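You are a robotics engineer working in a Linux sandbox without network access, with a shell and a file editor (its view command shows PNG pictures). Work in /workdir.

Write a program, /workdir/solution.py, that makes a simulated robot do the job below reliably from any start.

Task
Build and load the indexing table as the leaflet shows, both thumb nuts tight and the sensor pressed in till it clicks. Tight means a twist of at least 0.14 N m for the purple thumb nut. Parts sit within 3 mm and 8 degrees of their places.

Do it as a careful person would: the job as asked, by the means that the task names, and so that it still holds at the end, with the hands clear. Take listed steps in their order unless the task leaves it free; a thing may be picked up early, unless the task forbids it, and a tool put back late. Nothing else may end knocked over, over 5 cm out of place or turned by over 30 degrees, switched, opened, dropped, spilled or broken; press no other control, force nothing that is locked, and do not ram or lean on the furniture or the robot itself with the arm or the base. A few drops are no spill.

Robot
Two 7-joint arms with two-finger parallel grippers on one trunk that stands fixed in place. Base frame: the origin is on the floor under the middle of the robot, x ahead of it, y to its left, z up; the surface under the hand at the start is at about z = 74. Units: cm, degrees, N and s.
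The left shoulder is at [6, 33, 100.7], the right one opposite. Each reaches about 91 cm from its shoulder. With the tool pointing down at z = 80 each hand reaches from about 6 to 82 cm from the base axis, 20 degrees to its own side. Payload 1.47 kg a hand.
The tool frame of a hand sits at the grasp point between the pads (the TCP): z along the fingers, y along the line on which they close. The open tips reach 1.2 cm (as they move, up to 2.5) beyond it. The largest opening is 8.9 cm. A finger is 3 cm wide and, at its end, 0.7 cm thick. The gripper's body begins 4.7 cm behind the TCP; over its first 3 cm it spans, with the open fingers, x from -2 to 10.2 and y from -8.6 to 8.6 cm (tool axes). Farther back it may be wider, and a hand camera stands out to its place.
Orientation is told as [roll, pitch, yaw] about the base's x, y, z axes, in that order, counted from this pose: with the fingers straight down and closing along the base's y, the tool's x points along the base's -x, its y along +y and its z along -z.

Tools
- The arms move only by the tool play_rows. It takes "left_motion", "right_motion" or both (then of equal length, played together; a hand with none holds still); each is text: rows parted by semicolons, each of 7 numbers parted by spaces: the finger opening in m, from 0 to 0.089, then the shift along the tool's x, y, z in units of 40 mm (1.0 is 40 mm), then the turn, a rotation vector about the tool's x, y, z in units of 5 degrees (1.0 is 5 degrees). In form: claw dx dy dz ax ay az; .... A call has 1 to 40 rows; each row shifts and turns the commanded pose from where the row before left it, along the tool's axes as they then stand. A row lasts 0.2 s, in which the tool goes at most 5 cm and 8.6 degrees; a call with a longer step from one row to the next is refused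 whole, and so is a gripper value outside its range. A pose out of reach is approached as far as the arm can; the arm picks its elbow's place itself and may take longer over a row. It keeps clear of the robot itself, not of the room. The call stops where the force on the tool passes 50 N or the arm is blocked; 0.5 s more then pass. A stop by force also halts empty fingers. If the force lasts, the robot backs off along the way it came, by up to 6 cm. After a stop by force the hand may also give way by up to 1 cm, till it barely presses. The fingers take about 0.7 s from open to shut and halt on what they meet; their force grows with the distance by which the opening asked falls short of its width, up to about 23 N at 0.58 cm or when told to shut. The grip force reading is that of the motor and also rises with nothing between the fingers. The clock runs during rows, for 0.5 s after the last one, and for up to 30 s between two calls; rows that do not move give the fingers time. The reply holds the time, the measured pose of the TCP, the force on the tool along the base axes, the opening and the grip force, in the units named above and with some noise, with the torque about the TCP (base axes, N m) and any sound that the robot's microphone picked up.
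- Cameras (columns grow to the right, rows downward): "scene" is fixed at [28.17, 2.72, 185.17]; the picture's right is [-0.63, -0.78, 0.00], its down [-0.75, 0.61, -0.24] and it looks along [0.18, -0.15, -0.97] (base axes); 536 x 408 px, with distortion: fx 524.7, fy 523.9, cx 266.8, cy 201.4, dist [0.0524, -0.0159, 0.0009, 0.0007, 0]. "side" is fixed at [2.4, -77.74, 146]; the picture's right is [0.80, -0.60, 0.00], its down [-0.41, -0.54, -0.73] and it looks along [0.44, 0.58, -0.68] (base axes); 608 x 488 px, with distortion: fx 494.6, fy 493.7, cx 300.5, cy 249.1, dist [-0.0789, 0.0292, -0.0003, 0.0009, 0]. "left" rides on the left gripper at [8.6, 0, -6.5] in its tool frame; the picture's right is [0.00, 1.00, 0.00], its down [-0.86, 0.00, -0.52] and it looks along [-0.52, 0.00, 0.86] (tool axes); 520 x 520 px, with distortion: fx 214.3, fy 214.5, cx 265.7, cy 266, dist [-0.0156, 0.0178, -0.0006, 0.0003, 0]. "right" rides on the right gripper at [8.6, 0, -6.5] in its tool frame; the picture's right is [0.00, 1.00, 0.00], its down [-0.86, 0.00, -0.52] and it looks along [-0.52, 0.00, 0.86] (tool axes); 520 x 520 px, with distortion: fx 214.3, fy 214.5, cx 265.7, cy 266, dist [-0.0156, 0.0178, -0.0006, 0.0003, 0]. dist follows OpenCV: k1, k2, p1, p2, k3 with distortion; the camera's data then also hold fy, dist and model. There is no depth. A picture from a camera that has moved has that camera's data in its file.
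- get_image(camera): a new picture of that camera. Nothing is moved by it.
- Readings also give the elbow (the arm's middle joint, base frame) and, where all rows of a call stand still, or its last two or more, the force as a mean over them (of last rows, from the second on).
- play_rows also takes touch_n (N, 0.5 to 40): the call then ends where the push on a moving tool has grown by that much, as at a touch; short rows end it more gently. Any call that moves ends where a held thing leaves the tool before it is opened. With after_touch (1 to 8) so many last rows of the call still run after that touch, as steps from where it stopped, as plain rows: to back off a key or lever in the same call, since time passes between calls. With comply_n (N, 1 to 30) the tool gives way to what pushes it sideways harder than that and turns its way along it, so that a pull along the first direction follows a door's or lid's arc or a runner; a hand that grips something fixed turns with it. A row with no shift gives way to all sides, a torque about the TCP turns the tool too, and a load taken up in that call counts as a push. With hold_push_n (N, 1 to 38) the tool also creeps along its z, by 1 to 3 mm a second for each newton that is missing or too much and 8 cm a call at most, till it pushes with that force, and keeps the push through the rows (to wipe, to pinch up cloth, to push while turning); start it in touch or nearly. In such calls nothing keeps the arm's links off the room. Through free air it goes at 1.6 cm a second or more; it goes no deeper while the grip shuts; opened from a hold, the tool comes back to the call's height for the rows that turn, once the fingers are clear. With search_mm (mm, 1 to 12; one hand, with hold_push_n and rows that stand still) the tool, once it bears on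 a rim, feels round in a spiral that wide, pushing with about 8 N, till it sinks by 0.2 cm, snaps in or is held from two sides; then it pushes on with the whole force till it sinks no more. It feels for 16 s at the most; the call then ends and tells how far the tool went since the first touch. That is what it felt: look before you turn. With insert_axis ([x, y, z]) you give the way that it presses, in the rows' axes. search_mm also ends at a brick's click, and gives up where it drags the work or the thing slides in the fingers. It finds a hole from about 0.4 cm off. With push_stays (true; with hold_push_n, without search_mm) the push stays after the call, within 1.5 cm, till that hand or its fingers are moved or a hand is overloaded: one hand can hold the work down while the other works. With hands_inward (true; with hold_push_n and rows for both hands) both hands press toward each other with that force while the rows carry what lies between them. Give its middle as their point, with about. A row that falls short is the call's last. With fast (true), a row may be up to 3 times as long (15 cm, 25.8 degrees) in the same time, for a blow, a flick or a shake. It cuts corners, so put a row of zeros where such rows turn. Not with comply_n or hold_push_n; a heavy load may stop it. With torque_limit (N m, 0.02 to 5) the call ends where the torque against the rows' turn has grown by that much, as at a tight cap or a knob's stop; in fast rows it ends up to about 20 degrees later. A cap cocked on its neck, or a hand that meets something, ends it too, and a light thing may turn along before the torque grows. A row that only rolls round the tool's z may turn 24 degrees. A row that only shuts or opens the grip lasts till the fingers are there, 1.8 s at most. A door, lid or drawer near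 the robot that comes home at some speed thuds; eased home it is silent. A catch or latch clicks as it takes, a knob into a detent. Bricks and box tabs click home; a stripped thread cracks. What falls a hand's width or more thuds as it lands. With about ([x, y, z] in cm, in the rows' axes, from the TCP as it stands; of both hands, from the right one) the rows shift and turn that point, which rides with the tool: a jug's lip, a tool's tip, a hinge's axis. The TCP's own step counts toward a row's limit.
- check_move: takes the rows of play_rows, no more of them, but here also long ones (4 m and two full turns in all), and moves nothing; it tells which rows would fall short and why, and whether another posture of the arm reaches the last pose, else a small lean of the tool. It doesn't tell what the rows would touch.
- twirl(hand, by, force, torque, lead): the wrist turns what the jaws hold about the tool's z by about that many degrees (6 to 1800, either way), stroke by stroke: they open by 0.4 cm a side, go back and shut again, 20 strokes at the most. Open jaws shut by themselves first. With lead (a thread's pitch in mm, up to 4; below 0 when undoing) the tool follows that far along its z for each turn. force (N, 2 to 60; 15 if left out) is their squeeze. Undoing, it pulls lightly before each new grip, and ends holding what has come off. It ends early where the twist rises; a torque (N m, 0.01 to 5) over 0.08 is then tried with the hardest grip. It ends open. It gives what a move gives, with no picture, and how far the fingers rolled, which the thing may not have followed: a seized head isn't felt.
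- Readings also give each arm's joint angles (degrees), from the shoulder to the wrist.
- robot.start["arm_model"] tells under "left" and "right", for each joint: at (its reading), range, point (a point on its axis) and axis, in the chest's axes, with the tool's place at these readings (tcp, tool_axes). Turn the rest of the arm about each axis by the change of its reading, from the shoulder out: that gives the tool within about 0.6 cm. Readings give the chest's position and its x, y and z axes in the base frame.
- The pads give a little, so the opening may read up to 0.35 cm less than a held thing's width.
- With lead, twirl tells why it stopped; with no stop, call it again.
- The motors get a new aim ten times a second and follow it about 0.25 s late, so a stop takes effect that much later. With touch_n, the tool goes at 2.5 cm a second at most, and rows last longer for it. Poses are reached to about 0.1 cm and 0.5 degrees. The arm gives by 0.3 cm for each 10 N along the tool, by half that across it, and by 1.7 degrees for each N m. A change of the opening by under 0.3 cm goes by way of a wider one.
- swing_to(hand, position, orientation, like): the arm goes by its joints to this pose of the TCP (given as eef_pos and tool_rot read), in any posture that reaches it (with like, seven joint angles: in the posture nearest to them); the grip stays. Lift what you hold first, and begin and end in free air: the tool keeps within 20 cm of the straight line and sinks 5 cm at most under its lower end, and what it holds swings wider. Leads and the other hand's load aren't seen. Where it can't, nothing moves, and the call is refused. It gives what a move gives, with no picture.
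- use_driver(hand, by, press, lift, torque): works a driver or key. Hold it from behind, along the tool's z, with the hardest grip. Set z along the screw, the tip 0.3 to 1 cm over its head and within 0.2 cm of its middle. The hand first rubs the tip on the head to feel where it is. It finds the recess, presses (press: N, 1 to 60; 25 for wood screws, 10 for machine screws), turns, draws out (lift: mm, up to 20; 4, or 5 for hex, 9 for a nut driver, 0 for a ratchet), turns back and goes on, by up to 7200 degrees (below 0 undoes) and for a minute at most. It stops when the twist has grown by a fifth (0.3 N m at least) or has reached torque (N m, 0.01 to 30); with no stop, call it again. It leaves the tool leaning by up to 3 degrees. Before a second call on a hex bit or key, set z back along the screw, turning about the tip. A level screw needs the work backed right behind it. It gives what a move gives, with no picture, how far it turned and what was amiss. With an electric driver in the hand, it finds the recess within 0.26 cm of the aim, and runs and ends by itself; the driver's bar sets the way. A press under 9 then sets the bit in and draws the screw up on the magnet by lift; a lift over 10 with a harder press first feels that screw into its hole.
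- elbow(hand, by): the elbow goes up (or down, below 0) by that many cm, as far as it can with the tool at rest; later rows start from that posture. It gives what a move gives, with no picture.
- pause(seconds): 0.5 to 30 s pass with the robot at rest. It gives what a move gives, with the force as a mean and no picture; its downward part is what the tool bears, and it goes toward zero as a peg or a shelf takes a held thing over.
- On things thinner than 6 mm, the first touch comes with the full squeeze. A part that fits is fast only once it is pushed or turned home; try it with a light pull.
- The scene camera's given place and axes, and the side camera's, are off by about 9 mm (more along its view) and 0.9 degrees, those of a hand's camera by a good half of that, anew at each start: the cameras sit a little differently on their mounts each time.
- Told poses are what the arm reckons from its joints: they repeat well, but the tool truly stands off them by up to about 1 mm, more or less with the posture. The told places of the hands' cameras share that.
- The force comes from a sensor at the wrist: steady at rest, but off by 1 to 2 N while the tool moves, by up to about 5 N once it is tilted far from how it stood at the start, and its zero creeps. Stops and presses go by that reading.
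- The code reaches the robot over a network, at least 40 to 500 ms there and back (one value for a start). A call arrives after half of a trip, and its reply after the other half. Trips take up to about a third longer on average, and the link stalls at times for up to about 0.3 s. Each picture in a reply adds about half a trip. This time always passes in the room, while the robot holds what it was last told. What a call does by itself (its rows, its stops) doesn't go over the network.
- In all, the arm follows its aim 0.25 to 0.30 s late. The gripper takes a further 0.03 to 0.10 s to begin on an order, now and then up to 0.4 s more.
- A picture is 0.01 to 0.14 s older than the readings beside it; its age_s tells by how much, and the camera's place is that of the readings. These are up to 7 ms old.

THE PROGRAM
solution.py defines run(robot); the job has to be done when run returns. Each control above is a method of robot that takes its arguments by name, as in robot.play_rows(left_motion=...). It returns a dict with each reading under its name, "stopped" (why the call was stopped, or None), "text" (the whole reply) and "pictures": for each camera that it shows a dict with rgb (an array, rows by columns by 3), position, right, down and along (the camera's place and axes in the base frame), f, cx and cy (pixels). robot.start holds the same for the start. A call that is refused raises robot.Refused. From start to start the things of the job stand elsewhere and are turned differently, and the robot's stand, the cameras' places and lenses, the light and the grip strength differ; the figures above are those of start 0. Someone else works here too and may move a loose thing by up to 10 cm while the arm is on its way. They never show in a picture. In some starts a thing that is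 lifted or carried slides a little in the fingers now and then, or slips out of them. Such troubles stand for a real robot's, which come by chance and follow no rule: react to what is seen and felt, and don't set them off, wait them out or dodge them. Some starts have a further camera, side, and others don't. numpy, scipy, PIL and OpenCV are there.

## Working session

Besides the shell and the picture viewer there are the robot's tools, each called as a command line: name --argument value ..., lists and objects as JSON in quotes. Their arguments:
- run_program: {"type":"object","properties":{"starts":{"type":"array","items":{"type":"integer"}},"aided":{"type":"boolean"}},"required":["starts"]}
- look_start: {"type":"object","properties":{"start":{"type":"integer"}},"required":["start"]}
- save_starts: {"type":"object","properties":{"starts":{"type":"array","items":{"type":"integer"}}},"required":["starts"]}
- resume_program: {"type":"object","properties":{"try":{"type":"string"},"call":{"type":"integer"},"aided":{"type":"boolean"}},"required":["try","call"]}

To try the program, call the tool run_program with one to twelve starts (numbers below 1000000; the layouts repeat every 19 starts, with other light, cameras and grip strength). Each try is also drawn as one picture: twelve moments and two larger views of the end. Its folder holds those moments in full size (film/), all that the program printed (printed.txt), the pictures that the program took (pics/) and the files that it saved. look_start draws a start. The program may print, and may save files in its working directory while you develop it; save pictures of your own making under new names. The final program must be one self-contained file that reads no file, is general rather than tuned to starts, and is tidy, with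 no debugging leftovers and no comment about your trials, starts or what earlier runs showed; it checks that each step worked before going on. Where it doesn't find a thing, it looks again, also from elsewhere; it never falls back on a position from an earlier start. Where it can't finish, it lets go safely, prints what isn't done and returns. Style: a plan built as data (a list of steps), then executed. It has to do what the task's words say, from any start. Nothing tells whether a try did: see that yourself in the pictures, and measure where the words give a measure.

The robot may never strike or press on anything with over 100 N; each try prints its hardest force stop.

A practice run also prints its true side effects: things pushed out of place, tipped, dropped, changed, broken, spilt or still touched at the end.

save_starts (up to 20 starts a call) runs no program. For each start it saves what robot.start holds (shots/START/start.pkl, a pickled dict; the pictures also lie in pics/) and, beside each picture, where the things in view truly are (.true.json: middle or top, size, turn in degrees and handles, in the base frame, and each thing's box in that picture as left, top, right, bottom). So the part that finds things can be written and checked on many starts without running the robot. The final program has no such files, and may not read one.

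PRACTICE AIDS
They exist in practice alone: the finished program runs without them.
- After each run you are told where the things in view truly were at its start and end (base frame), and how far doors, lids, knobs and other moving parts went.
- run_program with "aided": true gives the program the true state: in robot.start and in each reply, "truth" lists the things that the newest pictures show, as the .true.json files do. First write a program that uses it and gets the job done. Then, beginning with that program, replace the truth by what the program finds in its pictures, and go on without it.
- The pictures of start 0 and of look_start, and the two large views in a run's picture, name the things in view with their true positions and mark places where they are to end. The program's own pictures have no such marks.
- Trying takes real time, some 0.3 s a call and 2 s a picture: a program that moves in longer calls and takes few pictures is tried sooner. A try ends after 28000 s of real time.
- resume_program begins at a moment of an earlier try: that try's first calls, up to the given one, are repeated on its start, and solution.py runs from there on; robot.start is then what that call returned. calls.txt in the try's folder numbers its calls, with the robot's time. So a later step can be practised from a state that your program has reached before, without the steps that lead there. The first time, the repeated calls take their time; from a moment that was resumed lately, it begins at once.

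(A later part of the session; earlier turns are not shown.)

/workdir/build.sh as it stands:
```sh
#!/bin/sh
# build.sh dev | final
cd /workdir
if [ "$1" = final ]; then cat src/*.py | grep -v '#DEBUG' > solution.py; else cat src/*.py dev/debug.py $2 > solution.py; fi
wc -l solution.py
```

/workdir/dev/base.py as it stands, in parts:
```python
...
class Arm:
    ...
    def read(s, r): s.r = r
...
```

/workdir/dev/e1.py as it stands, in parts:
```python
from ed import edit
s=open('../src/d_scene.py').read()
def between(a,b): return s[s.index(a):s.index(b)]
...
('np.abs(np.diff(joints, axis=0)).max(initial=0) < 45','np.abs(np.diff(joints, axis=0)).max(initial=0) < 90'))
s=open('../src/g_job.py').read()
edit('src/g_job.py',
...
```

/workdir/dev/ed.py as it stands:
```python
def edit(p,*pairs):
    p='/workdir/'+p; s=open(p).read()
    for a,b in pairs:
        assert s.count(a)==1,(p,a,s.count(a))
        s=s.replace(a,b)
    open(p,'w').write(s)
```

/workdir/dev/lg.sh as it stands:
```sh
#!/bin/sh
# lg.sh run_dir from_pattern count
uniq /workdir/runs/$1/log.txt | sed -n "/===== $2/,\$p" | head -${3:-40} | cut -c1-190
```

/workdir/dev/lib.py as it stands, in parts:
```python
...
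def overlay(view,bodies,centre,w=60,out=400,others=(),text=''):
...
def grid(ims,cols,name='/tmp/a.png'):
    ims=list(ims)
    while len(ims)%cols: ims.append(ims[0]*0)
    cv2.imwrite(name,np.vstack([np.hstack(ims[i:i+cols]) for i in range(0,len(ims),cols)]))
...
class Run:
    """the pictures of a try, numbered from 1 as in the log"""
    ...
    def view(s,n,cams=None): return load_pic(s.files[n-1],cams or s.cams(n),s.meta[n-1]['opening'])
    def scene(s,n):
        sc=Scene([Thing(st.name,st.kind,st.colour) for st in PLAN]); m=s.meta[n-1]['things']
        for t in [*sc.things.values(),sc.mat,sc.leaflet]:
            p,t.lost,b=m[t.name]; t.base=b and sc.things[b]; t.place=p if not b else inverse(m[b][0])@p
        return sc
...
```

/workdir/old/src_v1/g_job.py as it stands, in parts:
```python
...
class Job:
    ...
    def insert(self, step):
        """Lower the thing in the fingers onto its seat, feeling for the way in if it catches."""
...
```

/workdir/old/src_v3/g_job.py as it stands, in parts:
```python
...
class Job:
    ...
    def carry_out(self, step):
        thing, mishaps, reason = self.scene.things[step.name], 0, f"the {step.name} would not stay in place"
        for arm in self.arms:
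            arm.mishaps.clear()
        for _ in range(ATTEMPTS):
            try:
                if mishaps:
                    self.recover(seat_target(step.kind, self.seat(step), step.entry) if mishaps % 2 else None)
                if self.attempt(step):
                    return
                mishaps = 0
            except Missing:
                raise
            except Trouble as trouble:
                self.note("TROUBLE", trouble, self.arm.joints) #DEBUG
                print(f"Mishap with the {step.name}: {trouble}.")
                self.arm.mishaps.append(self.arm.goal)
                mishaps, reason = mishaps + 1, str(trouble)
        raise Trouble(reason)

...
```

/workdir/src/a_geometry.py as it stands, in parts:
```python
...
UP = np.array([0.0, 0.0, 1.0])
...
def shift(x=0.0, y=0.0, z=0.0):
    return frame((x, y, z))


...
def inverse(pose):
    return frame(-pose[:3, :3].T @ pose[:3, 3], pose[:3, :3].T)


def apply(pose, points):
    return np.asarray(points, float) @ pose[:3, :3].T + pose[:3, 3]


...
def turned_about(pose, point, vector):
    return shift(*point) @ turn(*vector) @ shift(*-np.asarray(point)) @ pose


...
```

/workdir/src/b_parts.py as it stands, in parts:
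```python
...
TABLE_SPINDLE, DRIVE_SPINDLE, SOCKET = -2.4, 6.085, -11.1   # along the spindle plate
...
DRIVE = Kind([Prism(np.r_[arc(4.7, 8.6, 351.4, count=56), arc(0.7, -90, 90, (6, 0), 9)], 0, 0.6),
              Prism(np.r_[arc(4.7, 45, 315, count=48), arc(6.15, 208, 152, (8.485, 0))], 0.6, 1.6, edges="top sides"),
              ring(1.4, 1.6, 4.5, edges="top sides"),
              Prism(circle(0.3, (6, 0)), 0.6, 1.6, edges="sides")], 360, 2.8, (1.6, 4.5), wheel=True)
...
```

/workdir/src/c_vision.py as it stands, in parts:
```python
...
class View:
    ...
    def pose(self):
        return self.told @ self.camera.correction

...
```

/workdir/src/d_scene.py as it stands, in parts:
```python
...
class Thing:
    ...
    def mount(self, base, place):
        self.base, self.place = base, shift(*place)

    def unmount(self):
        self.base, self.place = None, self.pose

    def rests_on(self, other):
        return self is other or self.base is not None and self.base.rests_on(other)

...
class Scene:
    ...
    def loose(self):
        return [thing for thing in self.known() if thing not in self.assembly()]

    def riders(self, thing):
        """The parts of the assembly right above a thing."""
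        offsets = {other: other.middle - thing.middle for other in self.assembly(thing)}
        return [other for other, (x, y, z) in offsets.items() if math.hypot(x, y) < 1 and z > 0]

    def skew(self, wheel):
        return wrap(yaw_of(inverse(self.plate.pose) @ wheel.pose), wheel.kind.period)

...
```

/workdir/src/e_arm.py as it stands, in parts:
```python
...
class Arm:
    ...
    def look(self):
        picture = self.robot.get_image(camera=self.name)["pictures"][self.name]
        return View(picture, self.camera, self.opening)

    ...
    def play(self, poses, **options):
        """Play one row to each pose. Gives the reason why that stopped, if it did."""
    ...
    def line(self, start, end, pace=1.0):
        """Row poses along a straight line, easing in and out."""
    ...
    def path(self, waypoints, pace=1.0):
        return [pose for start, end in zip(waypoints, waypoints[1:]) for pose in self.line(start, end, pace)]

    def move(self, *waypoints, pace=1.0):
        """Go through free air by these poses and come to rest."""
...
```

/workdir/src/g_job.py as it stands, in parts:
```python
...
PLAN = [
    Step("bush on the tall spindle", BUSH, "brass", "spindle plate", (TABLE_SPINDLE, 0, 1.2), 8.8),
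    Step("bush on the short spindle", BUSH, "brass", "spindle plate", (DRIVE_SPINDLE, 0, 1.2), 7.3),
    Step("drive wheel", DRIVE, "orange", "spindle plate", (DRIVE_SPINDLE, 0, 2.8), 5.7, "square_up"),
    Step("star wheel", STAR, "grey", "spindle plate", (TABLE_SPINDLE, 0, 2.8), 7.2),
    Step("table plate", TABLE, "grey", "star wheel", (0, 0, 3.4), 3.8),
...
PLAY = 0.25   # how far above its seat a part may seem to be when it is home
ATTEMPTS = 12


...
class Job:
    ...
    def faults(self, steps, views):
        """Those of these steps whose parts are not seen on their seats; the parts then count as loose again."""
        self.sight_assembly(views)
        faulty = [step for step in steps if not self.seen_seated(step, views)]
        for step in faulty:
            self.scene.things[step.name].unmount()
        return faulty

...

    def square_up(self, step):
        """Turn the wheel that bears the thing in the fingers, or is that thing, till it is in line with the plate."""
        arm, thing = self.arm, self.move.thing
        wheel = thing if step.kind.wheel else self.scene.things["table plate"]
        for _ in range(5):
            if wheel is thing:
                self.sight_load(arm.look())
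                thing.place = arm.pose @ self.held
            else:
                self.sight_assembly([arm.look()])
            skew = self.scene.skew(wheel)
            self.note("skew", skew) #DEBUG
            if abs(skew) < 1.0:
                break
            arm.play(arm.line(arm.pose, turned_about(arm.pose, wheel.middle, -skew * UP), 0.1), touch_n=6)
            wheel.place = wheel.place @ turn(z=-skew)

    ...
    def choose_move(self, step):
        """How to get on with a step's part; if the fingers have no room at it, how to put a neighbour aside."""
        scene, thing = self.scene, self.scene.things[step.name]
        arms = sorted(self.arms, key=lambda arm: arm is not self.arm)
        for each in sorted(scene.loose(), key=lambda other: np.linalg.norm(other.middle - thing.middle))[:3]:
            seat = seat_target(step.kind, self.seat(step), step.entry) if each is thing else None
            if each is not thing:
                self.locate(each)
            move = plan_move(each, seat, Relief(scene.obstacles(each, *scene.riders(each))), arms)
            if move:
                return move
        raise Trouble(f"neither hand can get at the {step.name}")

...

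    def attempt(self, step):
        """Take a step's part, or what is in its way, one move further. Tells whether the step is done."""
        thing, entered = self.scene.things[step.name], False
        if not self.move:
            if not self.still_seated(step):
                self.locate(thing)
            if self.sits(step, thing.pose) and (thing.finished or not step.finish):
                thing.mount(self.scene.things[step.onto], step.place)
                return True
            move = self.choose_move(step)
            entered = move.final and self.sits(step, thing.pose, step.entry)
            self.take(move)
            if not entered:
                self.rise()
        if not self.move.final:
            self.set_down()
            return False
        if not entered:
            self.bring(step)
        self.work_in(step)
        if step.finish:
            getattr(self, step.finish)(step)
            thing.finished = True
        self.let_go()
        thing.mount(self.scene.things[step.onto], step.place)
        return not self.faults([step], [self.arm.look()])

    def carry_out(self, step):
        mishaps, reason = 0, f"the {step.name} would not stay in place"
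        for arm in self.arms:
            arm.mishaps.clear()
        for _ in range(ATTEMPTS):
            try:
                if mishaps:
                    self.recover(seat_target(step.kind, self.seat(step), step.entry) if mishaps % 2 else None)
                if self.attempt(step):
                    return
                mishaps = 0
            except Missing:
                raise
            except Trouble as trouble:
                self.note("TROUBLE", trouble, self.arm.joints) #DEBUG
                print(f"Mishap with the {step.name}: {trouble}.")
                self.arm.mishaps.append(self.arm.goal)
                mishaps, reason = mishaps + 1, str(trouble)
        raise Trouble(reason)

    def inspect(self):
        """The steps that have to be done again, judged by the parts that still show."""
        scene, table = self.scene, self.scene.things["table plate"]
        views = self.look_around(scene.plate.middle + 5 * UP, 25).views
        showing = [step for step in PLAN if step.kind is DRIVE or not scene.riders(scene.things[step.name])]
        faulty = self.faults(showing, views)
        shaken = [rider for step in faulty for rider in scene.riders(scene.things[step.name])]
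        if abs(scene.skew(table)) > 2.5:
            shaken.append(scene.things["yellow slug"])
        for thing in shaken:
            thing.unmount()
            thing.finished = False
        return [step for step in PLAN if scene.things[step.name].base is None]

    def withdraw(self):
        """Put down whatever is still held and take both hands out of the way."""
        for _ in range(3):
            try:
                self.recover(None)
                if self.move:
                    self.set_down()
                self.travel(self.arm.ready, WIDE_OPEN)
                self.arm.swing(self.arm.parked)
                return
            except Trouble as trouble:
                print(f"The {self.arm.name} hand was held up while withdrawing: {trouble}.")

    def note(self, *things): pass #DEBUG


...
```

```bash
cd /workdir; for r in 021_start67 021_start70; do echo $r; grep -E "=====|  drive wheel |twirl|skew|twist" runs/$r/log.txt | sed -n '3,36p' | cut -c1-120; done
```

```text
021_start67
[268 p31] ===== drive wheel 380
[350 p39] skew -0.29
[357 p40]   drive wheel 3.99 0.55
[357 p40] ===== star wheel 497
[406 p46]   drive wheel 4.28 0.7
[431 p48]   drive wheel 4.2 0.64
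[431 p48] ===== table plate 590
[483 p54]   drive wheel 4.26 0.63
[506 p56]   drive wheel 4.21 0.66
[506 p56] ===== nut on the tall spindle 689
[558 p62]   drive wheel 4.43 0.57
[591 p62] twirl 360.0 None [-0.01  0.14  0.5 ] -112.0 
[645 p63] twirl 720.0 None [ 0.02  0.14 -0.19] -112.7 
[698 p64] twirl 720.0 None [ 0.06  0.13 -0.16] -113.5 
[737 p65] twirl 342.0 the twist at the wrist rose to the torque asked for [-0.12 -0.01  0.03] -60.9 
[743 p66] twist stopped in row 6 (left hand): the torque grew by the amount asked; the commanded pose is now the measure
[747 p67]   drive wheel 4.67 0.63
[747 p67] ===== nut on the short spindle 1041
[854 p79]   drive wheel 4.85 0.58
[896 p79] twirl 360.0 None [0.1  0.06 0.55] -122.6 
[949 p80] twirl 720.0 None [ 0.19  0.15 -0.18] -123.9 
[1002 p81] twirl 720.0 None [ 0.12  0.12 -0.27] -125.4 
[1041 p82] twirl 348.0 the twist at the wrist rose to the torque asked for [-0.05  0.07  0.02] -70.1 
[1049 p83] twist stopped in row 6 (left hand): the torque grew by the amount asked; the commanded pose is now the measur
[1053 p84]   drive wheel 5.04 0.63
[1053 p84] ===== cup by the sensor 1456
[1104 p90]   drive wheel 5.04 0.0
[1115 p91]   drive wheel 5.04 0.0
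[1115 p91] ===== cup at the back 1526
[1169 p97]   drive wheel 4.39 0.6
[1180 p98]   drive wheel 4.3 0.62
[1180 p98] ===== cup by the label 1583
[1230 p104]   drive wheel 4.9 0.51
[1243 p106]   drive wheel 4.73 0.55
021_start70
[291 p33] ===== drive wheel 419
[359 p41] skew -0.03
[365 p42]   drive wheel 5.48 0.59
[365 p42] ===== star wheel 524
[425 p48]   drive wheel 5.57 0.49
[454 p50]   drive wheel 5.6 0.49
[454 p50] ===== table plate 646
[510 p56]   drive wheel 5.37 0.62
[526 p57]   drive wheel 5.67 0.62
[526 p57] ===== nut on the tall spindle 720
[582 p63]   drive wheel 5.59 0.58
[616 p63] twirl 360.0 None [-0.21  0.14  0.43] -107.4 
[669 p64] twirl 720.0 None [-0.18  0.13  0.05] -103.3 
[720 p65] twirl 720.0 None [-0.24  0.14 -0.1 ] -103.4 
[759 p66] twirl 340.0 the twist at the wrist rose to the torque asked for [-0.38 -0.13  0.22] -44.4 
[767 p67] twist stopped in row 6 (left hand): the torque grew by the amount asked; the commanded pose is now the measure
[770 p68]   drive wheel 5.81 0.73
[770 p68] ===== nut on the short spindle 1076
[895 p80]   drive wheel 6.07 0.62
[936 p80] twirl 360.0 None [-0.08  0.03  0.58] -82.6 
[989 p81] twirl 720.0 None [-0.06  0.04 -0.07] -81.4 
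[1043 p82] twirl 720.0 None [-0.06  0.04 -0.09] -80.6 
[1082 p83] twirl 350.0 the twist at the wrist rose to the torque asked for [-0.02 -0.05  0.13] -32.7 
[1090 p84] twist stopped in row 6 (left hand): the torque grew by the amount asked; the commanded pose is now the measur
[1094 p85]   drive wheel 5.84 0.7
[1094 p85] ===== cup by the sensor 1528
[1153 p91]   drive wheel 5.84 0.27
[1163 p92]   drive wheel 6.24 0.52
[1163 p92] ===== cup at the back 1589
[1222 p98]   drive wheel 5.36 0.58
[1233 p99]   drive wheel 5.36 0.63
[1233 p99] ===== cup by the label 1654
[1284 p105]   drive wheel 5.41 0.52
[1295 p106]   drive wheel 5.4 0.51
```

```bash
cd /workdir; for r in 021_start67 021_start70; do dev/lg.sh $r "drive wheel" 32 | sed -n '/gripped/,/===== star/p' | cut -c1-110; done; cd dev; export OMP_NUM_THREADS=1 OPENBLAS_NUM_THREADS=1; cat > v4.py <<'E'
from lib import *
ims=[]
for name,ns in [('021_start67',(37,38,39,40)),('021_start70',(39,40,41,42))]:
    r=Run(name)
    for k in ns:
        m=r.meta[k-1]; v=r.view(k); sc=r.scene(k); pose=v.tool@m['held'] if m['load'] and k<ns[2] else sc.plate.pose@shift(DRIVE_SPINDLE,0,2.8)
        ims.append(overlay(v,[(DRIVE.prisms,pose)],apply(pose,UP),140,380,text=f"{name} {k} {m['tag']}"))
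grid(ims,4)
E
python v4.py
```

```text
[316 p36] gripped 2.72 [0.02 0.08 0.06] [-0.09  0.02 -0.  ] 0.68
[329 p37] load [ 0.   -0.    0.06] [-0.1   0.09  0.1 ] 0.67
[329 p37]  turn 0.09 0.17
[329 p37] plate [ 0.15  0.13 -0.  ] -90.54 0.74
[334 p37]  miss [ 0.   -0.06 -0.01] [0.19 0.04 0.13]
[334 p37]  at [0.05 0.   6.69] 0 
[340 p37]  at [ 0.05 -0.01  2.61] 0 ): the force on the tool changed by as much as was a
[340 p38] load [-0.   -0.01 -0.01] [-0.22 -0.04  0.08] 0.7
[340 p38]  turn 0.07 0.16
[340 p38]  at [ 0.06 -0.01  2.6 ] 0 ): the force on the tool changed by as much as was a
[350 p38]  at [ 0.01  0.06 -0.04] 0 : it sank and bears again, or is held from two sides
[350 p39] load [-0.03 -0.04  0.07] [ 0.06 -0.03  0.02] 0.67
[350 p39]  turn 0.01 0.23
[350 p39] skew -0.29
[357 p40] plate [ 0.02  0.01 -0.  ] -90.42 0.73
[357 p40]   drive wheel 3.99 0.55
[357 p40] seated [ 0.02 -0.01 -0.03] [-0.2  -0.26  4.16] 0.8
[357 p40] ===== star wheel 497
[393 p45] gripped 3.17 [0.07 0.09 0.08] [-0.13  0.01 -0.  ] 0.82
[406 p46] load [0.   0.01 0.03] [ 0.12 -0.32 -0.09] 0.74
[406 p46]  turn -0.07 0.71
[406 p46] plate [-0.07 -0.04 -0.  ] -90.18 0.78
[406 p46]   drive wheel 4.28 0.7
[409 p46]  miss [-0.04  0.03 -0.01] [-0.12  0.15  0.11]
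[409 p46]  at [-0.02 -0.05  8.19] 0 
[324 p38] gripped 2.73 [ 0.06 -0.    0.15] [-0.01 -0.   -0.  ] 0.58
[337 p39] load [0.01 0.01 0.06] [-0.45 -0.04 -0.  ] 0.68
[337 p39]  turn -0.0 0.16
[337 p39] plate [-0.01  0.02  0.  ] -91.44 0.71
[342 p39]  miss [ 0.05 -0.01  0.04] [0.16 0.05 0.38]
[342 p39]  at [-0.01  0.05  6.74] 0 
[350 p39]  at [-0.01 -0.04  0.76] 0 ): the force on the tool changed by as much as was a
[350 p40] load [-0.   -0.01 -0.03] [-0.26  0.26  0.  ] 0.67
[350 p40]  turn -0.0 0.2
[350 p40]  at [-0.   -0.04  0.73] 0 ): the force on the tool changed by as much as was a
[359 p40]  at [ 0.03 -0.1  -0.05] 0 : it sank and bears again, or is held from two sides
[359 p41] load [-0.01  0.    0.05] [-0.08  0.12 -0.01] 0.69
[359 p41]  turn -0.01 0.16
[359 p41] skew -0.03
[365 p42] plate [-0.02  0.    0.  ] -91.44 0.7
[365 p42]   drive wheel 5.48 0.59
[365 p42] seated [ 0.   -0.    0.02] [ 0.05 -0.24  5.43] 0.77
[365 p42] ===== star wheel 524
[410 p47] gripped 3.13 [0.14 0.01 0.08] [ 0.09 -0.02 -0.  ] 0.7
[425 p48] load [0.02 0.02 0.08] [ 0.42  0.34 -0.26] 0.79
[425 p48]  turn -0.25 0.78
[425 p48] plate [ 0.01 -0.02 -0.  ] -91.39 0.68
[425 p48]   drive wheel 5.57 0.49
[428 p48]  miss [-0.    0.04  0.01] [-0.1  -0.03 -0.17]
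[428 p48]  at [-0.04  0.    8.21] 0 
```

View /tmp/a.png

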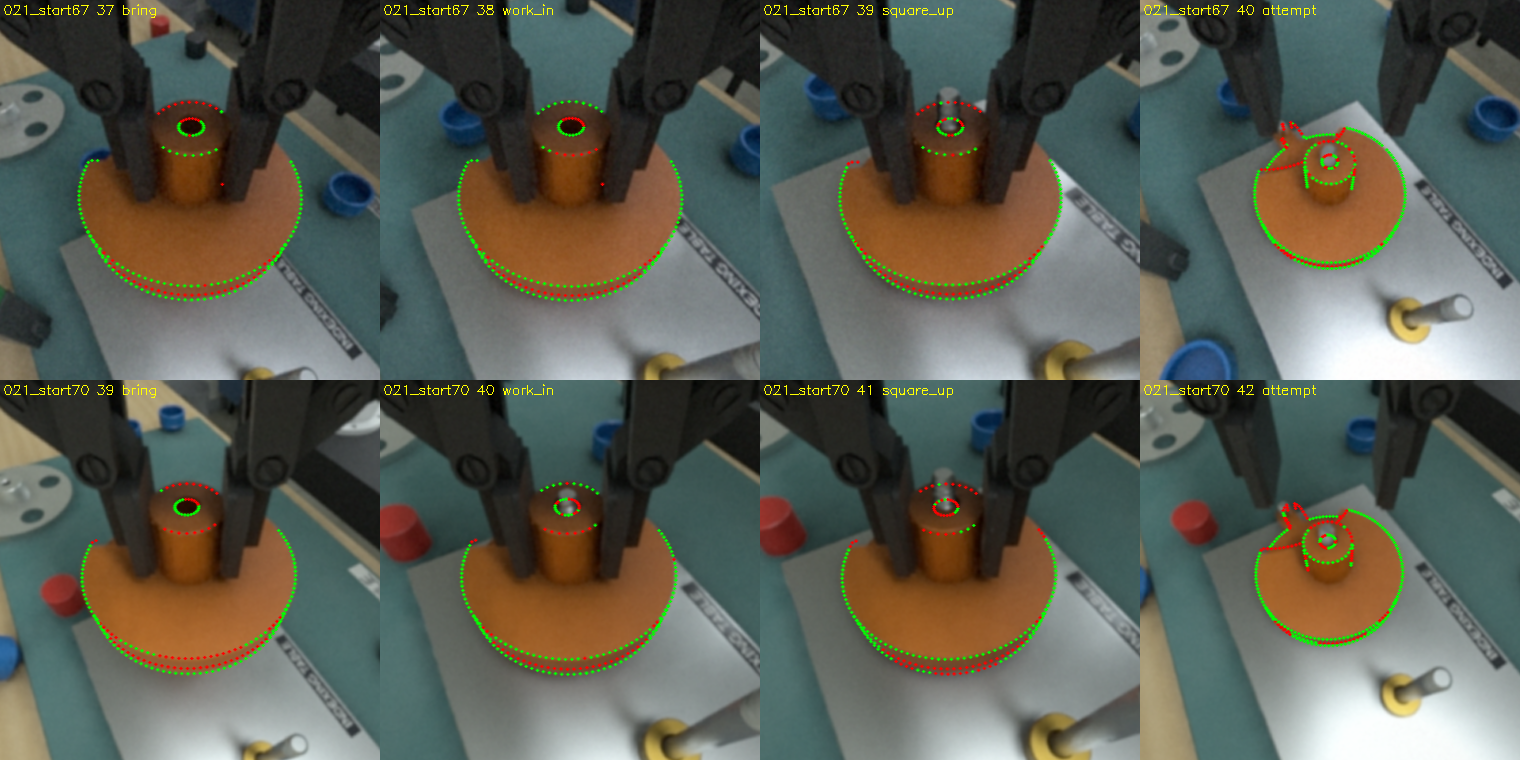

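```bash
cd /workdir && python - <<'E'
import sys,re; sys.path.insert(0,'dev')
from ed import edit
edit('src/g_job.py',('''    def square_up(self, step):
        """Turn the wheel that bears the thing in the fingers, or is that thing, till it is in line with the plate."""
        arm, thing = self.arm, self.move.thing
        wheel = thing if step.kind.wheel else self.scene.things["table plate"]
''','''    def wheel_of(self, step):
        return self.scene.things[step.name if step.kind.wheel else "table plate"]

    def square_up(self, step):
        """Turn the wheel that bears the thing in the fingers, or is that thing, till it is in line with the plate."""
        arm, thing, wheel = self.arm, self.move.thing, self.wheel_of(step)
'''),('''    def attempt(self, step):
        """Take a step's part, or what is in its way, one move further. Tells whether the step is done."""
''','''    def attempt(self, step, leeway):
        """Take a step's part, or what is in its way, one move further. Tells whether the step is done.

        The fingers may hide how a wheel is turned; once they are off it, it must be in line within the leeway.
        """
'''),('''        return not self.faults([step], [self.arm.look()])
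''','''        faulty = self.faults([step], [self.arm.look()])
        if not faulty and step.finish == "square_up" and abs(self.scene.skew(self.wheel_of(step))) > leeway:
            thing.reopen()
        return thing.base is not None
'''),('''        for _ in range(ATTEMPTS):''','''        for count in range(ATTEMPTS):'''),
('''if self.attempt(step):''','''if self.attempt(step, LEEWAY + count / 3):'''),
('''        if abs(scene.skew(table)) > 2.5:''','''        if abs(scene.skew(table)) > LEEWAY:'''),
('''            thing.unmount()
            thing.finished = False
''','''            thing.reopen()
'''),
('''ATTEMPTS = 12
''','''LEEWAY = 2.5   # by how many degrees a wheel may be out of line
ATTEMPTS = 12
'''))
edit('src/d_scene.py',('''    def rests_on(''','''    def reopen(self):
        """Its step has to be done again, finish and all."""
        self.unmount()
        self.finished = False

    def rests_on('''))
E
cat > dev/inject.py <<'E'

# fault injection: the drive wheel is left askew twice, the table once; the second time and the table are kept from the step's own check
_count = {}
_square, _attempt = Job.square_up, Job.attempt
def _sq(job, step):
    _square(job, step); n = _count[step.name] = _count.get(step.name, 0) + 1
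    angle = {("drive wheel", 1): 5, ("drive wheel", 2): -8.5, ("yellow slug", 1): -4.5}.get((step.name, n))
    if angle:
        arm = job.arm; job.note("INJECT", angle); print("inject", step.name, angle)
        arm.play(arm.line(arm.pose, turned_about(arm.pose, job.wheel_of(step).middle, angle * UP), 0.1), touch_n=6)
    job._blind = bool(angle) and angle < 0
def _at(job, step, leeway):
    job._blind = False
    done = _attempt(job, step, leeway)
    if job._blind:
        t = job.scene.things[step.name]; pose = t.pose; t.mount(job.scene.things[step.onto], step.place); t.finished = True
        if step.kind.wheel: t.place = inverse(t.base.pose) @ pose
        return True
    return done
Job.square_up, Job.attempt = _sq, _at
E
./build.sh dev dev/inject.py
```

```text
1885 solution.py
```

run_program --starts '[67,70,65,62]' --aided true

```text
start 67: the program ran to its end; ended at 2203 s after 759 calls; force stops 0; side effects: none; picture: runs/022_start67/film.png
truly, at the start (base frame, cm): spindle plate middle [52.8, -7.3, 80.2], turned -90.0 degrees; brass bush middle [37.5, 7.0, 76.0], turned 30.0 degrees; brass bush middle [42.1, 17.1, 76.0], turned 87.0 degrees; orange drive wheel middle [55.5, 24.7, 77.4], turned -75.0 degrees; white star wheel middle [38.4, 28.5, 77.3], turned -97.0 degrees; round table plate middle [60.3, -39.5, 76.5], turned -57.0 degrees; blue nest cup middle [64.0, -8.3, 76.3], turned -64.0 degrees; blue nest cup middle [54.1, -26.5, 76.3], turned -30.0 degrees; blue nest cup middle [36.9, -12.6, 76.3], turned 6.0 degrees; blue nest cup middle [34.6, -27.3, 76.3], turned 57.0 degrees; red test slug middle [35.6, -49.7, 75.2], turned -169.0 degrees; black test slug middle [34.9, -40.8, 76.4], turned -12.0 degrees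; yellow test slug middle [38.7, -1.7, 76.4], turned -29.0 degrees; purple thumb nut middle [51.1, 10.8, 75.9], turned -34.0 degrees; purple thumb nut middle [65.9, 0.7, 75.2], turned 43.0 degrees; green-headed sensor middle [64.4, -16.0, 79.8], turned 48.0 degrees
truly, at the end (base frame, cm): spindle plate middle [52.8, -7.2, 80.2], turned -90.0 degrees; brass bush middle [52.8, -13.4, 77.2], turned -109.0 degrees; brass bush middle [52.8, -4.9, 77.2], turned -2.0 degrees; orange drive wheel middle [52.6, -14.3, 80.2], turned -98.0 degrees; white star wheel middle [52.9, -4.8, 80.1], turned 180.0 degrees; round table plate middle [52.9, -4.8, 82.7], turned -91.0 degrees; blue nest cup middle [53.0, -0.7, 82.6], turned -80.0 degrees; blue nest cup middle [52.8, -9.0, 82.6], turned 21.0 degrees; blue nest cup middle [57.1, -4.9, 82.6], turned 7.0 degrees; blue nest cup middle [48.7, -4.7, 82.6], turned 105.0 degrees; red test slug middle [53.0, -0.7, 83.8], turned -146.0 degrees; black test slug middle [48.8, -4.7, 83.8], turned 84.0 degrees; yellow test slug middle [57.1, -5.0, 83.8], turned -88.0 degrees; purple thumb nut middle [52.8, -4.8, 84.8], turned -4.0 degrees; purple thumb nut middle [52.8, -13.3, 83.3], turned 161.0 degrees; green-headed sensor middle [53.0, 3.9, 81.0], turned -90.0 degrees
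inject drive wheel 5
inject drive wheel -8.5
inject yellow slug -4.5
Mishap with the drive wheel: a part is stuck.
Mishap with the drive wheel: a part is stuck.
Mishap with the drive wheel: a part is stuck.
Mishap with the drive wheel: a part is stuck.
Mishap with the drive wheel: a part is stuck.
Mishap with the drive wheel: a part is stuck.
Mishap with the drive wheel: a part is stuck.
Mishap with the drive wheel: a part is stuck.
Mishap with the drive wheel: a part is stuck.
Mishap with the drive wheel: a part is stuck.
Mishap with the drive wheel: a part is stuck.
Mishap with the drive wheel: a part is stuck.
Stopped: a part is stuck. Not done: drive wheel, nut on the short spindle.
249 pictures 2368 s

start 70: the program ran to its end; ended at 1804 s after 533 calls; force stops 0; side effects: none; picture: runs/022_start70/film.png
truly, at the start (base frame, cm): spindle plate middle [47.8, -2.1, 80.2], turned -91.0 degrees; brass bush middle [58.5, 16.8, 76.0], turned -117.0 degrees; brass bush middle [58.6, -4.6, 76.0], turned 148.0 degrees; orange drive wheel middle [53.7, 26.2, 77.4], turned -100.0 degrees; white star wheel middle [33.3, 29.6, 77.3], turned 100.0 degrees; round table plate middle [55.2, -35.4, 76.5], turned 102.0 degrees; blue nest cup middle [36.5, -20.6, 76.3], turned -57.0 degrees; blue nest cup middle [32.1, -40.9, 76.3], turned 52.0 degrees; blue nest cup middle [39.0, -40.4, 76.3], turned 118.0 degrees; blue nest cup middle [61.0, -16.3, 75.5], turned 162.0 degrees; red test slug middle [54.5, -18.9, 76.4], turned 20.0 degrees; black test slug middle [28.9, -27.8, 76.4], turned -178.0 degrees; yellow test slug middle [32.2, 11.9, 76.4], turned 74.0 degrees; purple thumb nut middle [47.1, 15.8, 75.9], turned 80.0 degrees; purple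 thumb nut middle [33.5, 0.0, 75.9], turned 29.0 degrees; green-headed sensor middle [32.4, 4.8, 79.8], turned -116.0 degrees
truly, at the end (base frame, cm): spindle plate middle [47.8, -2.1, 80.2], turned -91.0 degrees; brass bush middle [47.6, -8.2, 77.2], turned -166.0 degrees; brass bush middle [47.9, 0.3, 77.2], turned 65.0 degrees; orange drive wheel middle [47.7, -9.3, 80.2], turned -88.0 degrees; white star wheel middle [47.9, 0.3, 80.1], turned -91.0 degrees; round table plate middle [47.9, 0.3, 82.7], turned 88.0 degrees; blue nest cup middle [47.8, -3.9, 82.6], turned -3.0 degrees; blue nest cup middle [52.1, 0.2, 82.6], turned 133.0 degrees; blue nest cup middle [48.1, 4.5, 82.6], turned 125.0 degrees; blue nest cup middle [43.8, 0.5, 82.6], turned 17.0 degrees; red test slug middle [48.1, 4.4, 83.8], turned -81.0 degrees; black test slug middle [43.8, 0.4, 83.8], turned 97.0 degrees; yellow test slug middle [52.1, 0.2, 83.8], turned 31.0 degrees; purple thumb nut middle [47.9, 0.3, 84.8], turned 89.0 degrees; purple thumb nut middle [47.7, -8.2, 83.3], turned -179.0 degrees; green-headed sensor middle [48.2, 9.0, 81.0], turned -91.0 degrees
Mishap with the bush on the short spindle: a part slipped out of the fingers.
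inject drive wheel 5
Mishap with the red slug: a part slipped out of the fingers.
inject yellow slug -4.5
The indexing table is built and loaded.
170 pictures 1946 s

start 65: the program ran to its end; ended at 1725 s after 538 calls; force stops 0; side effects: none; picture: runs/022_start65/film.png
truly, at the start (base frame, cm): spindle plate middle [46.2, -5.9, 80.2], turned 174.0 degrees; brass bush middle [67.0, -2.5, 74.8], turned 179.0 degrees; brass bush middle [33.2, 9.6, 76.0], turned 61.0 degrees; orange drive wheel middle [59.5, 24.4, 77.4], turned 53.0 degrees; white star wheel middle [39.7, 32.2, 77.3], turned -7.0 degrees; round table plate middle [65.6, -38.3, 76.3], turned 40.0 degrees; blue nest cup middle [64.2, -26.0, 76.3], turned -91.0 degrees; blue nest cup middle [35.8, -48.2, 75.6], turned -171.0 degrees; blue nest cup middle [47.4, -43.3, 76.3], turned -118.0 degrees; blue nest cup middle [46.3, -25.0, 76.3], turned 177.0 degrees; red test slug middle [34.8, -31.6, 76.4], turned 140.0 degrees; black test slug middle [49.3, -32.5, 76.4], turned 73.0 degrees; yellow test slug middle [55.2, 9.5, 76.4], turned 149.0 degrees; purple thumb nut middle [49.2, 30.1, 75.9], turned -128.0 degrees; purple thumb nut middle [42.9, 7.0, 75.9], turned 164.0 degrees; green-headed sensor middle [38.2, -24.1, 79.8], turned 86.0 degrees
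truly, at the end (base frame, cm): spindle plate middle [46.2, -6.0, 80.2], turned 174.0 degrees; brass bush middle [40.1, -5.4, 77.2], turned -81.0 degrees; brass bush middle [48.5, -6.2, 77.2], turned 131.0 degrees; orange drive wheel middle [39.1, -5.3, 80.2], turned 173.0 degrees; white star wheel middle [48.6, -6.2, 80.1], turned 83.0 degrees; round table plate middle [48.6, -6.2, 82.7], turned 173.0 degrees; blue nest cup middle [49.1, -2.0, 82.6], turned 99.0 degrees; blue nest cup middle [48.0, -10.4, 82.6], turned 6.0 degrees; blue nest cup middle [52.7, -6.7, 82.6], turned 141.0 degrees; blue nest cup middle [44.4, -5.7, 82.6], turned -71.0 degrees; red test slug middle [52.7, -6.7, 83.8], turned 9.0 degrees; black test slug middle [49.1, -2.0, 83.8], turned -180.0 degrees; yellow test slug middle [48.0, -10.4, 83.8], turned -14.0 degrees; purple thumb nut middle [40.1, -5.3, 83.3], turned 158.0 degrees; purple thumb nut middle [48.6, -6.2, 84.8], turned 82.0 degrees; green-headed sensor middle [57.2, -7.2, 81.0], turned 174.0 degrees
Mishap with the bush on the short spindle: the bush on the short spindle has moved.
inject drive wheel 5
Mishap with the cup at the back: a part slipped out of the fingers.
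Mishap with the cup by the drive wheel: a part slipped out of the fingers.
inject yellow slug -4.5
The indexing table is built and loaded.
162 pictures 1759 s

start 62: the program ran to its end; ended at 2095 s after 743 calls; force stops 0; side effects: none; picture: runs/022_start62/film.png
truly, at the start (base frame, cm): spindle plate middle [49.1, 0.0, 80.2], turned 97.0 degrees; brass bush middle [40.4, 27.2, 76.0], turned 4.0 degrees; brass bush middle [34.8, -10.4, 76.0], turned 8.0 degrees; orange drive wheel middle [52.4, 35.7, 77.4], turned -144.0 degrees; white star wheel middle [32.8, 39.0, 77.3], turned 12.0 degrees; round table plate middle [47.9, -34.4, 76.5], turned 18.0 degrees; blue nest cup middle [29.0, -2.0, 76.3], turned 179.0 degrees; blue nest cup middle [34.5, -36.6, 76.3], turned -107.0 degrees; blue nest cup middle [25.3, -24.8, 76.3], turned -3.0 degrees; blue nest cup middle [26.7, -15.3, 76.3], turned 85.0 degrees; red test slug middle [30.6, -27.4, 76.4], turned -117.0 degrees; black test slug middle [37.8, -20.1, 76.4], turned -103.0 degrees; yellow test slug middle [34.1, -1.5, 76.4], turned -167.0 degrees; purple thumb nut middle [28.6, -7.4, 75.9], turned 40.0 degrees; purple thumb nut middle [30.9, 27.7, 75.9], turned 86.0 degrees; green-headed sensor middle [43.2, -17.8, 79.8], turned 53.0 degrees
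truly, at the end (base frame, cm): spindle plate middle [49.1, 0.0, 80.2], turned 97.0 degrees; brass bush middle [48.3, 6.1, 77.2], turned 122.0 degrees; brass bush middle [49.4, -2.4, 77.2], turned -85.0 degrees; orange drive wheel middle [48.3, 7.1, 80.2], turned 88.0 degrees; white star wheel middle [49.3, -2.4, 80.1], turned -173.0 degrees; round table plate middle [49.4, -2.4, 82.7], turned -84.0 degrees; blue nest cup middle [53.6, -1.9, 82.6], turned 36.0 degrees; blue nest cup middle [49.8, -6.6, 82.6], turned 100.0 degrees; blue nest cup middle [45.2, -2.7, 82.6], turned -17.0 degrees; blue nest cup middle [49.0, 1.8, 82.6], turned 74.0 degrees; red test slug middle [49.9, -6.6, 83.8], turned -109.0 degrees; black test slug middle [53.6, -1.9, 83.8], turned 24.0 degrees; yellow test slug middle [45.2, -2.7, 83.8], turned -11.0 degrees; purple thumb nut middle [48.3, 6.0, 83.3], turned 54.0 degrees; purple thumb nut middle [49.4, -2.4, 84.8], turned -170.0 degrees; green-headed sensor middle [50.3, -11.0, 81.0], turned 97.0 degrees
inject drive wheel 5
inject drive wheel -8.5
inject yellow slug -4.5
Mishap with the drive wheel: a part is stuck.
Mishap with the drive wheel: a part is stuck.
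Mishap with the drive wheel: a part is stuck.
Mishap with the drive wheel: a part is stuck.
Mishap with the drive wheel: a part is stuck.
Mishap with the drive wheel: a part is stuck.
Mishap with the drive wheel: a part is stuck.
Mishap with the drive wheel: a part is stuck.
Mishap with the drive wheel: a part is stuck.
Mishap with the drive wheel: a part is stuck.
Mishap with the drive wheel: a part is stuck.
Mishap with the drive wheel: a part is stuck.
Stopped: a part is stuck. Not done: drive wheel, nut on the short spindle.
240 pictures 2255 s
```

```bash
cd /workdir; for r in 022_start67 022_start62; do uniq runs/$r/log.txt | awk '/===== drive wheel/{n++} n==2' | head -12 | cut -c1-170;  grep "move drive" runs/$r/log.txt | head -2 | cut -c1-170; done; for r in 022_start70 022_start65; do grep -B2 -A4 "INJECT 5" runs/$r/log.txt | cut -c1-100; done
```

```text
[1604 p153] ===== drive wheel 1805
[1634 p156] find drive wheel [0.67] [ 52.63 -13.31  78.27] 1.36 -98.85 0.15
[1647 p159] find nut on the short spindle [0.69] [ 52.7  -13.33  83.71] 1.34 87.19 0.57
[1647 p159] move nut on the short spindle right RELAY 5.9 pitch 0 leans 1 0 gaps 0.9 0.9 lift 0.04 held [ 0.   -0.    2.65] 4.55
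[1653 p160] last look [-0.05  0.19  0.  ] 0.87 1.0
[1660 p161] gripped 2.4 [ 0.03  0.03 -0.03] [ 0.01 -0.03 -0.  ] 0.84
[1666 p161] TROUBLE a part is stuck [  5.   12.7  19.7 114.7  -6.9  54.  -58.8]
[1678 p164] find drive wheel [0.67] [ 52.66 -13.2   78.25] 0.34 -98.71 0.12
[1692 p167] find nut on the short spindle [0.66] [ 52.73 -13.38  83.61] 2.77 20.51 0.37
[1692 p167] move nut on the short spindle right RELAY 5.94 pitch 0 leans 3 0 gaps 0.9 0.9 lift 0.04 held [-0.   -0.    2.65] 3.5
[1698 p168] last look [-0.08  0.15  0.  ] 0.76 1.0
[1705 p169] gripped 2.5 [ 0.04  0.   -0.  ] [-0.05  0.05  0.  ] 0.63
[259 p32] move drive wheel left final 0.94 pitch 0 leans 0 0 gaps 0.9 0.9 lift -0.0 held [ 0.   -0.    4.43] 4.43
[362 p42] move drive wheel right final 0.3 pitch 0 leans 0 0 gaps 0.9 0.9 lift -0.0 held [-0.   -0.    4.43] 0.16
[1504 p144] ===== drive wheel 1694
[1524 p147] find drive wheel [0.77] [48.32  6.14 78.23] 0.62 88.48 0.15
[1537 p150] find nut on the short spindle [0.74] [48.33  6.15 83.6 ] 3.36 41.05 0.46
[1537 p150] move nut on the short spindle right RELAY 5.94 pitch 0 leans 3 0 gaps 0.9 0.9 lift 0.04 held [-0.   -0.    2.65] 4.25
[1542 p151] last look [-0.02 -0.03  0.  ] 0.78 1.0
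[1549 p152] gripped 2.51 [0.07 0.02 0.09] [-0.1  -0.04  0.01] 0.74
[1554 p152] TROUBLE a part is stuck [ 27.5  28.5  18.8  92.   -9.8  64.5 -37.2]
[1577 p155] find drive wheel [0.76] [48.32  6.06 78.22] 0.44 88.08 0.17
[1590 p158] find nut on the short spindle [0.72] [48.34  6.06 83.48] 2.19 -145.9 0.56
[1590 p158] move nut on the short spindle left RELAY 5.99 pitch 0 leans 2 0 gaps 0.9 0.9 lift -0.0 held [ 0.  -0.   2.8] 3.98
[1596 p159] last look [0.01 0.06 0.  ] 0.74 1.0
[1602 p160] gripped 2.48 [-0.03 -0.01  0.12] [-0.06 -0.03  0.  ] 0.66
[253 p32] move drive wheel left final 0.3 pitch 0 leans 0 0 gaps 0.9 0.9 lift -0.0 held [ 0.   -0.    4.43] 0.24
[329 p41] move drive wheel left final 0.3 pitch 0 leans 0 0 gaps 0.9 0.9 lift -0.0 held [ 0.   -0.    4.43] 0.16
[403 p46]  turn -0.13 0.23
[403 p46] skew -0.19
[403 p46] INJECT 5
[412 p47] plate [ 0.05  0.03 -0.  ] -91.14 0.69
[412 p47]   drive wheel 2.45 0.56
[412 p47] seated [-0.01  0.02  0.  ] [ 0.03 -0.21  2.39] 0.78
[412 p47] ===== star wheel 436
[362 p42]  turn 0.01 0.2
[362 p42] skew -0.04
[362 p42] INJECT 5
[370 p43] plate [-0.   -0.05 -0.  ] 173.99 0.73
[370 p43]   drive wheel -0.6 0.64
[370 p43] seated [ 0.02  0.01 -0.06] [ 0.24 -0.47 -0.62] 0.77
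[370 p43] ===== star wheel 333
```

```bash
cd /workdir && python - <<'E'
import sys,re; sys.path.insert(0,'dev')
from ed import edit
s=open('src/g_job.py').read()
a=s.index('        shaken = [rider for step in faulty'); b=s.index('    def withdraw')
s=s[:a]+'''        shaken = [rider.name for step in faulty for rider in scene.riders(scene.things[step.name])]
        if abs(scene.skew(table)) > LEEWAY:
            shaken.append("yellow slug")
        return [step for step in PLAN if step in faulty or step.name in shaken]

'''+s[b:]
open('src/g_job.py','w').write(s)
edit('src/g_job.py',('''        mishaps, reason = 0, f"the {step.name} would not stay in place"
''','''        thing, mishaps, reason = self.scene.things[step.name], 0, f"the {step.name} would not stay in place"
        if thing.base:
            thing.reopen()
'''),('''        for each in sorted(scene.loose(), key=lambda other: np.linalg.norm(other.middle - thing.middle))[:3]:
''','''        movable = [each for each in scene.loose() if each is thing or not each.finished]
        for each in sorted(movable, key=lambda other: np.linalg.norm(other.middle - thing.middle))[:3]:
'''))
edit('dev/inject.py',('{("drive wheel", 1): 5, ("drive wheel", 2): -8.5, ("yellow slug", 1): -4.5}','{("drive wheel", 1): -9}'))
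E
sed -n '/def choose_move/,$p' src/g_job.py; ./build.sh dev dev/inject.py
```

```text
    def choose_move(self, step):
        """How to get on with a step's part; if the fingers have no room at it, how to put a neighbour aside."""
        scene, thing = self.scene, self.scene.things[step.name]
        arms = sorted(self.arms, key=lambda arm: arm is not self.arm)
        movable = [each for each in scene.loose() if each is thing or not each.finished]
        for each in sorted(movable, key=lambda other: np.linalg.norm(other.middle - thing.middle))[:3]:
            seat = seat_target(step.kind, self.seat(step), step.entry) if each is thing else None
            if each is not thing:
                self.locate(each)
            move = plan_move(each, seat, Relief(scene.obstacles(each, *scene.riders(each))), arms)
            if move:
                return move
        raise Trouble(f"neither hand can get at the {step.name}")

    def replan(self, seat):
        """Choose anew where to bring the thing in the fingers."""
        thing = self.move.thing
        thing.place = self.arm.pose @ self.held
        hold = (0, self.move.width, inverse(self.held)[None])
        move = plan_move(thing, seat, Relief(self.scene.obstacles(thing)), [self.arm], hold)
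        back = self.move._replace(grasp=inverse(self.held), place=self.move.pick, final=False)
        self.move = move._replace(pick=self.move.pick) if move else back

    def recover(self, seat):
        """After a mishap, draw back. A thing that is still in the fingers is then bound for this seat, or the mat."""
        arm = self.arm
        if self.move:
            arm.grip(self.move.width - 1)
            if abs(arm.opening - self.move.width) > 0.5:
                thing, self.move = self.move.thing, None
                thing.base, thing.place, thing.lost = None, levelled(arm.pose @ self.held, thing.kind), True
        self.rise()
        if self.move:
            self.replan(seat if self.move.final else None)

    def attempt(self, step, leeway):
        """Take a step's part, or what is in its way, one move further. Tells whether the step is done.

        The fingers may hide how a wheel is turned; once they are off it, it must be in line within the leeway.
        """
        thing, entered = self.scene.things[step.name], False
        if not self.move:
            if not self.still_seated(step):
                self.locate(thing)
            if self.sits(step, thing.pose) and (thing.finished or not step.finish):
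                thing.mount(self.scene.things[step.onto], step.place)
                return True
            move = self.choose_move(step)
            entered = move.final and self.sits(step, thing.pose, step.entry)
            self.take(move)
            if not entered:
                self.rise()
        if not self.move.final:
            self.set_down()
            return False
        if not entered:
            self.bring(step)
        self.work_in(step)
        if step.finish:
            getattr(self, step.finish)(step)
            thing.finished = True
        self.let_go()
        thing.mount(self.scene.things[step.onto], step.place)
        faulty = self.faults([step], [self.arm.look()])
        if not faulty and step.finish == "square_up" and abs(self.scene.skew(self.wheel_of(step))) > leeway:
            thing.reopen()
        return thing.base is not None

    def carry_out(self, step):
        thing, mishaps, reason = self.scene.things[step.name], 0, f"the {step.name} would not stay in place"
        if thing.base:
            thing.reopen()
        for arm in self.arms:
            arm.mishaps.clear()
        for count in range(ATTEMPTS):
            try:
                if mishaps:
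                    self.recover(seat_target(step.kind, self.seat(step), step.entry) if mishaps % 2 else None)
                if self.attempt(step, LEEWAY + count / 3):
                    return
                mishaps = 0
            except Missing:
                raise
            except Trouble as trouble:
                self.note("TROUBLE", trouble, self.arm.joints) #DEBUG
                print(f"Mishap with the {step.name}: {trouble}.")
                self.arm.mishaps.append(self.arm.goal)
                mishaps, reason = mishaps + 1, str(trouble)
        raise Trouble(reason)

    def inspect(self):
        """The steps that have to be done again, judged by the parts that still show."""
        scene, table = self.scene, self.scene.things["table plate"]
        views = self.look_around(scene.plate.middle + 5 * UP, 25).views
        showing = [step for step in PLAN if step.kind is DRIVE or not scene.riders(scene.things[step.name])]
        faulty = self.faults(showing, views)
        shaken = [rider.name for step in faulty for rider in scene.riders(scene.things[step.name])]
        if abs(scene.skew(table)) > LEEWAY:
            shaken.append("yellow slug")
        return [step for step in PLAN if step in faulty or step.name in shaken]

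    def withdraw(self):
        """Put down whatever is still held and take both hands out of the way."""
        for _ in range(3):
            try:
                self.recover(None)
                if self.move:
                    self.set_down()
                self.travel(self.arm.ready, WIDE_OPEN)
                self.arm.swing(self.arm.parked)
                return
            except Trouble as trouble:
                print(f"The {self.arm.name} hand was held up while withdrawing: {trouble}.")

    def note(self, *things): pass #DEBUG


def run(robot):
    job, to_do = Job(robot), list(PLAN)
    try:
        job.survey()
        for _ in range(3):
            while to_do:
                job.carry_out(to_do[0])
                to_do.pop(0)
            to_do = job.inspect()
            if not to_do:
                break
        else:
            raise Trouble("some parts do not look right")
        print("The indexing table is built and loaded.")
    except Trouble as trouble:
        print(f"Stopped: {trouble}. Not done: {', '.join(step.name for step in to_do) or 'the last inspection'}.")
    job.withdraw()
1886 solution.py
```

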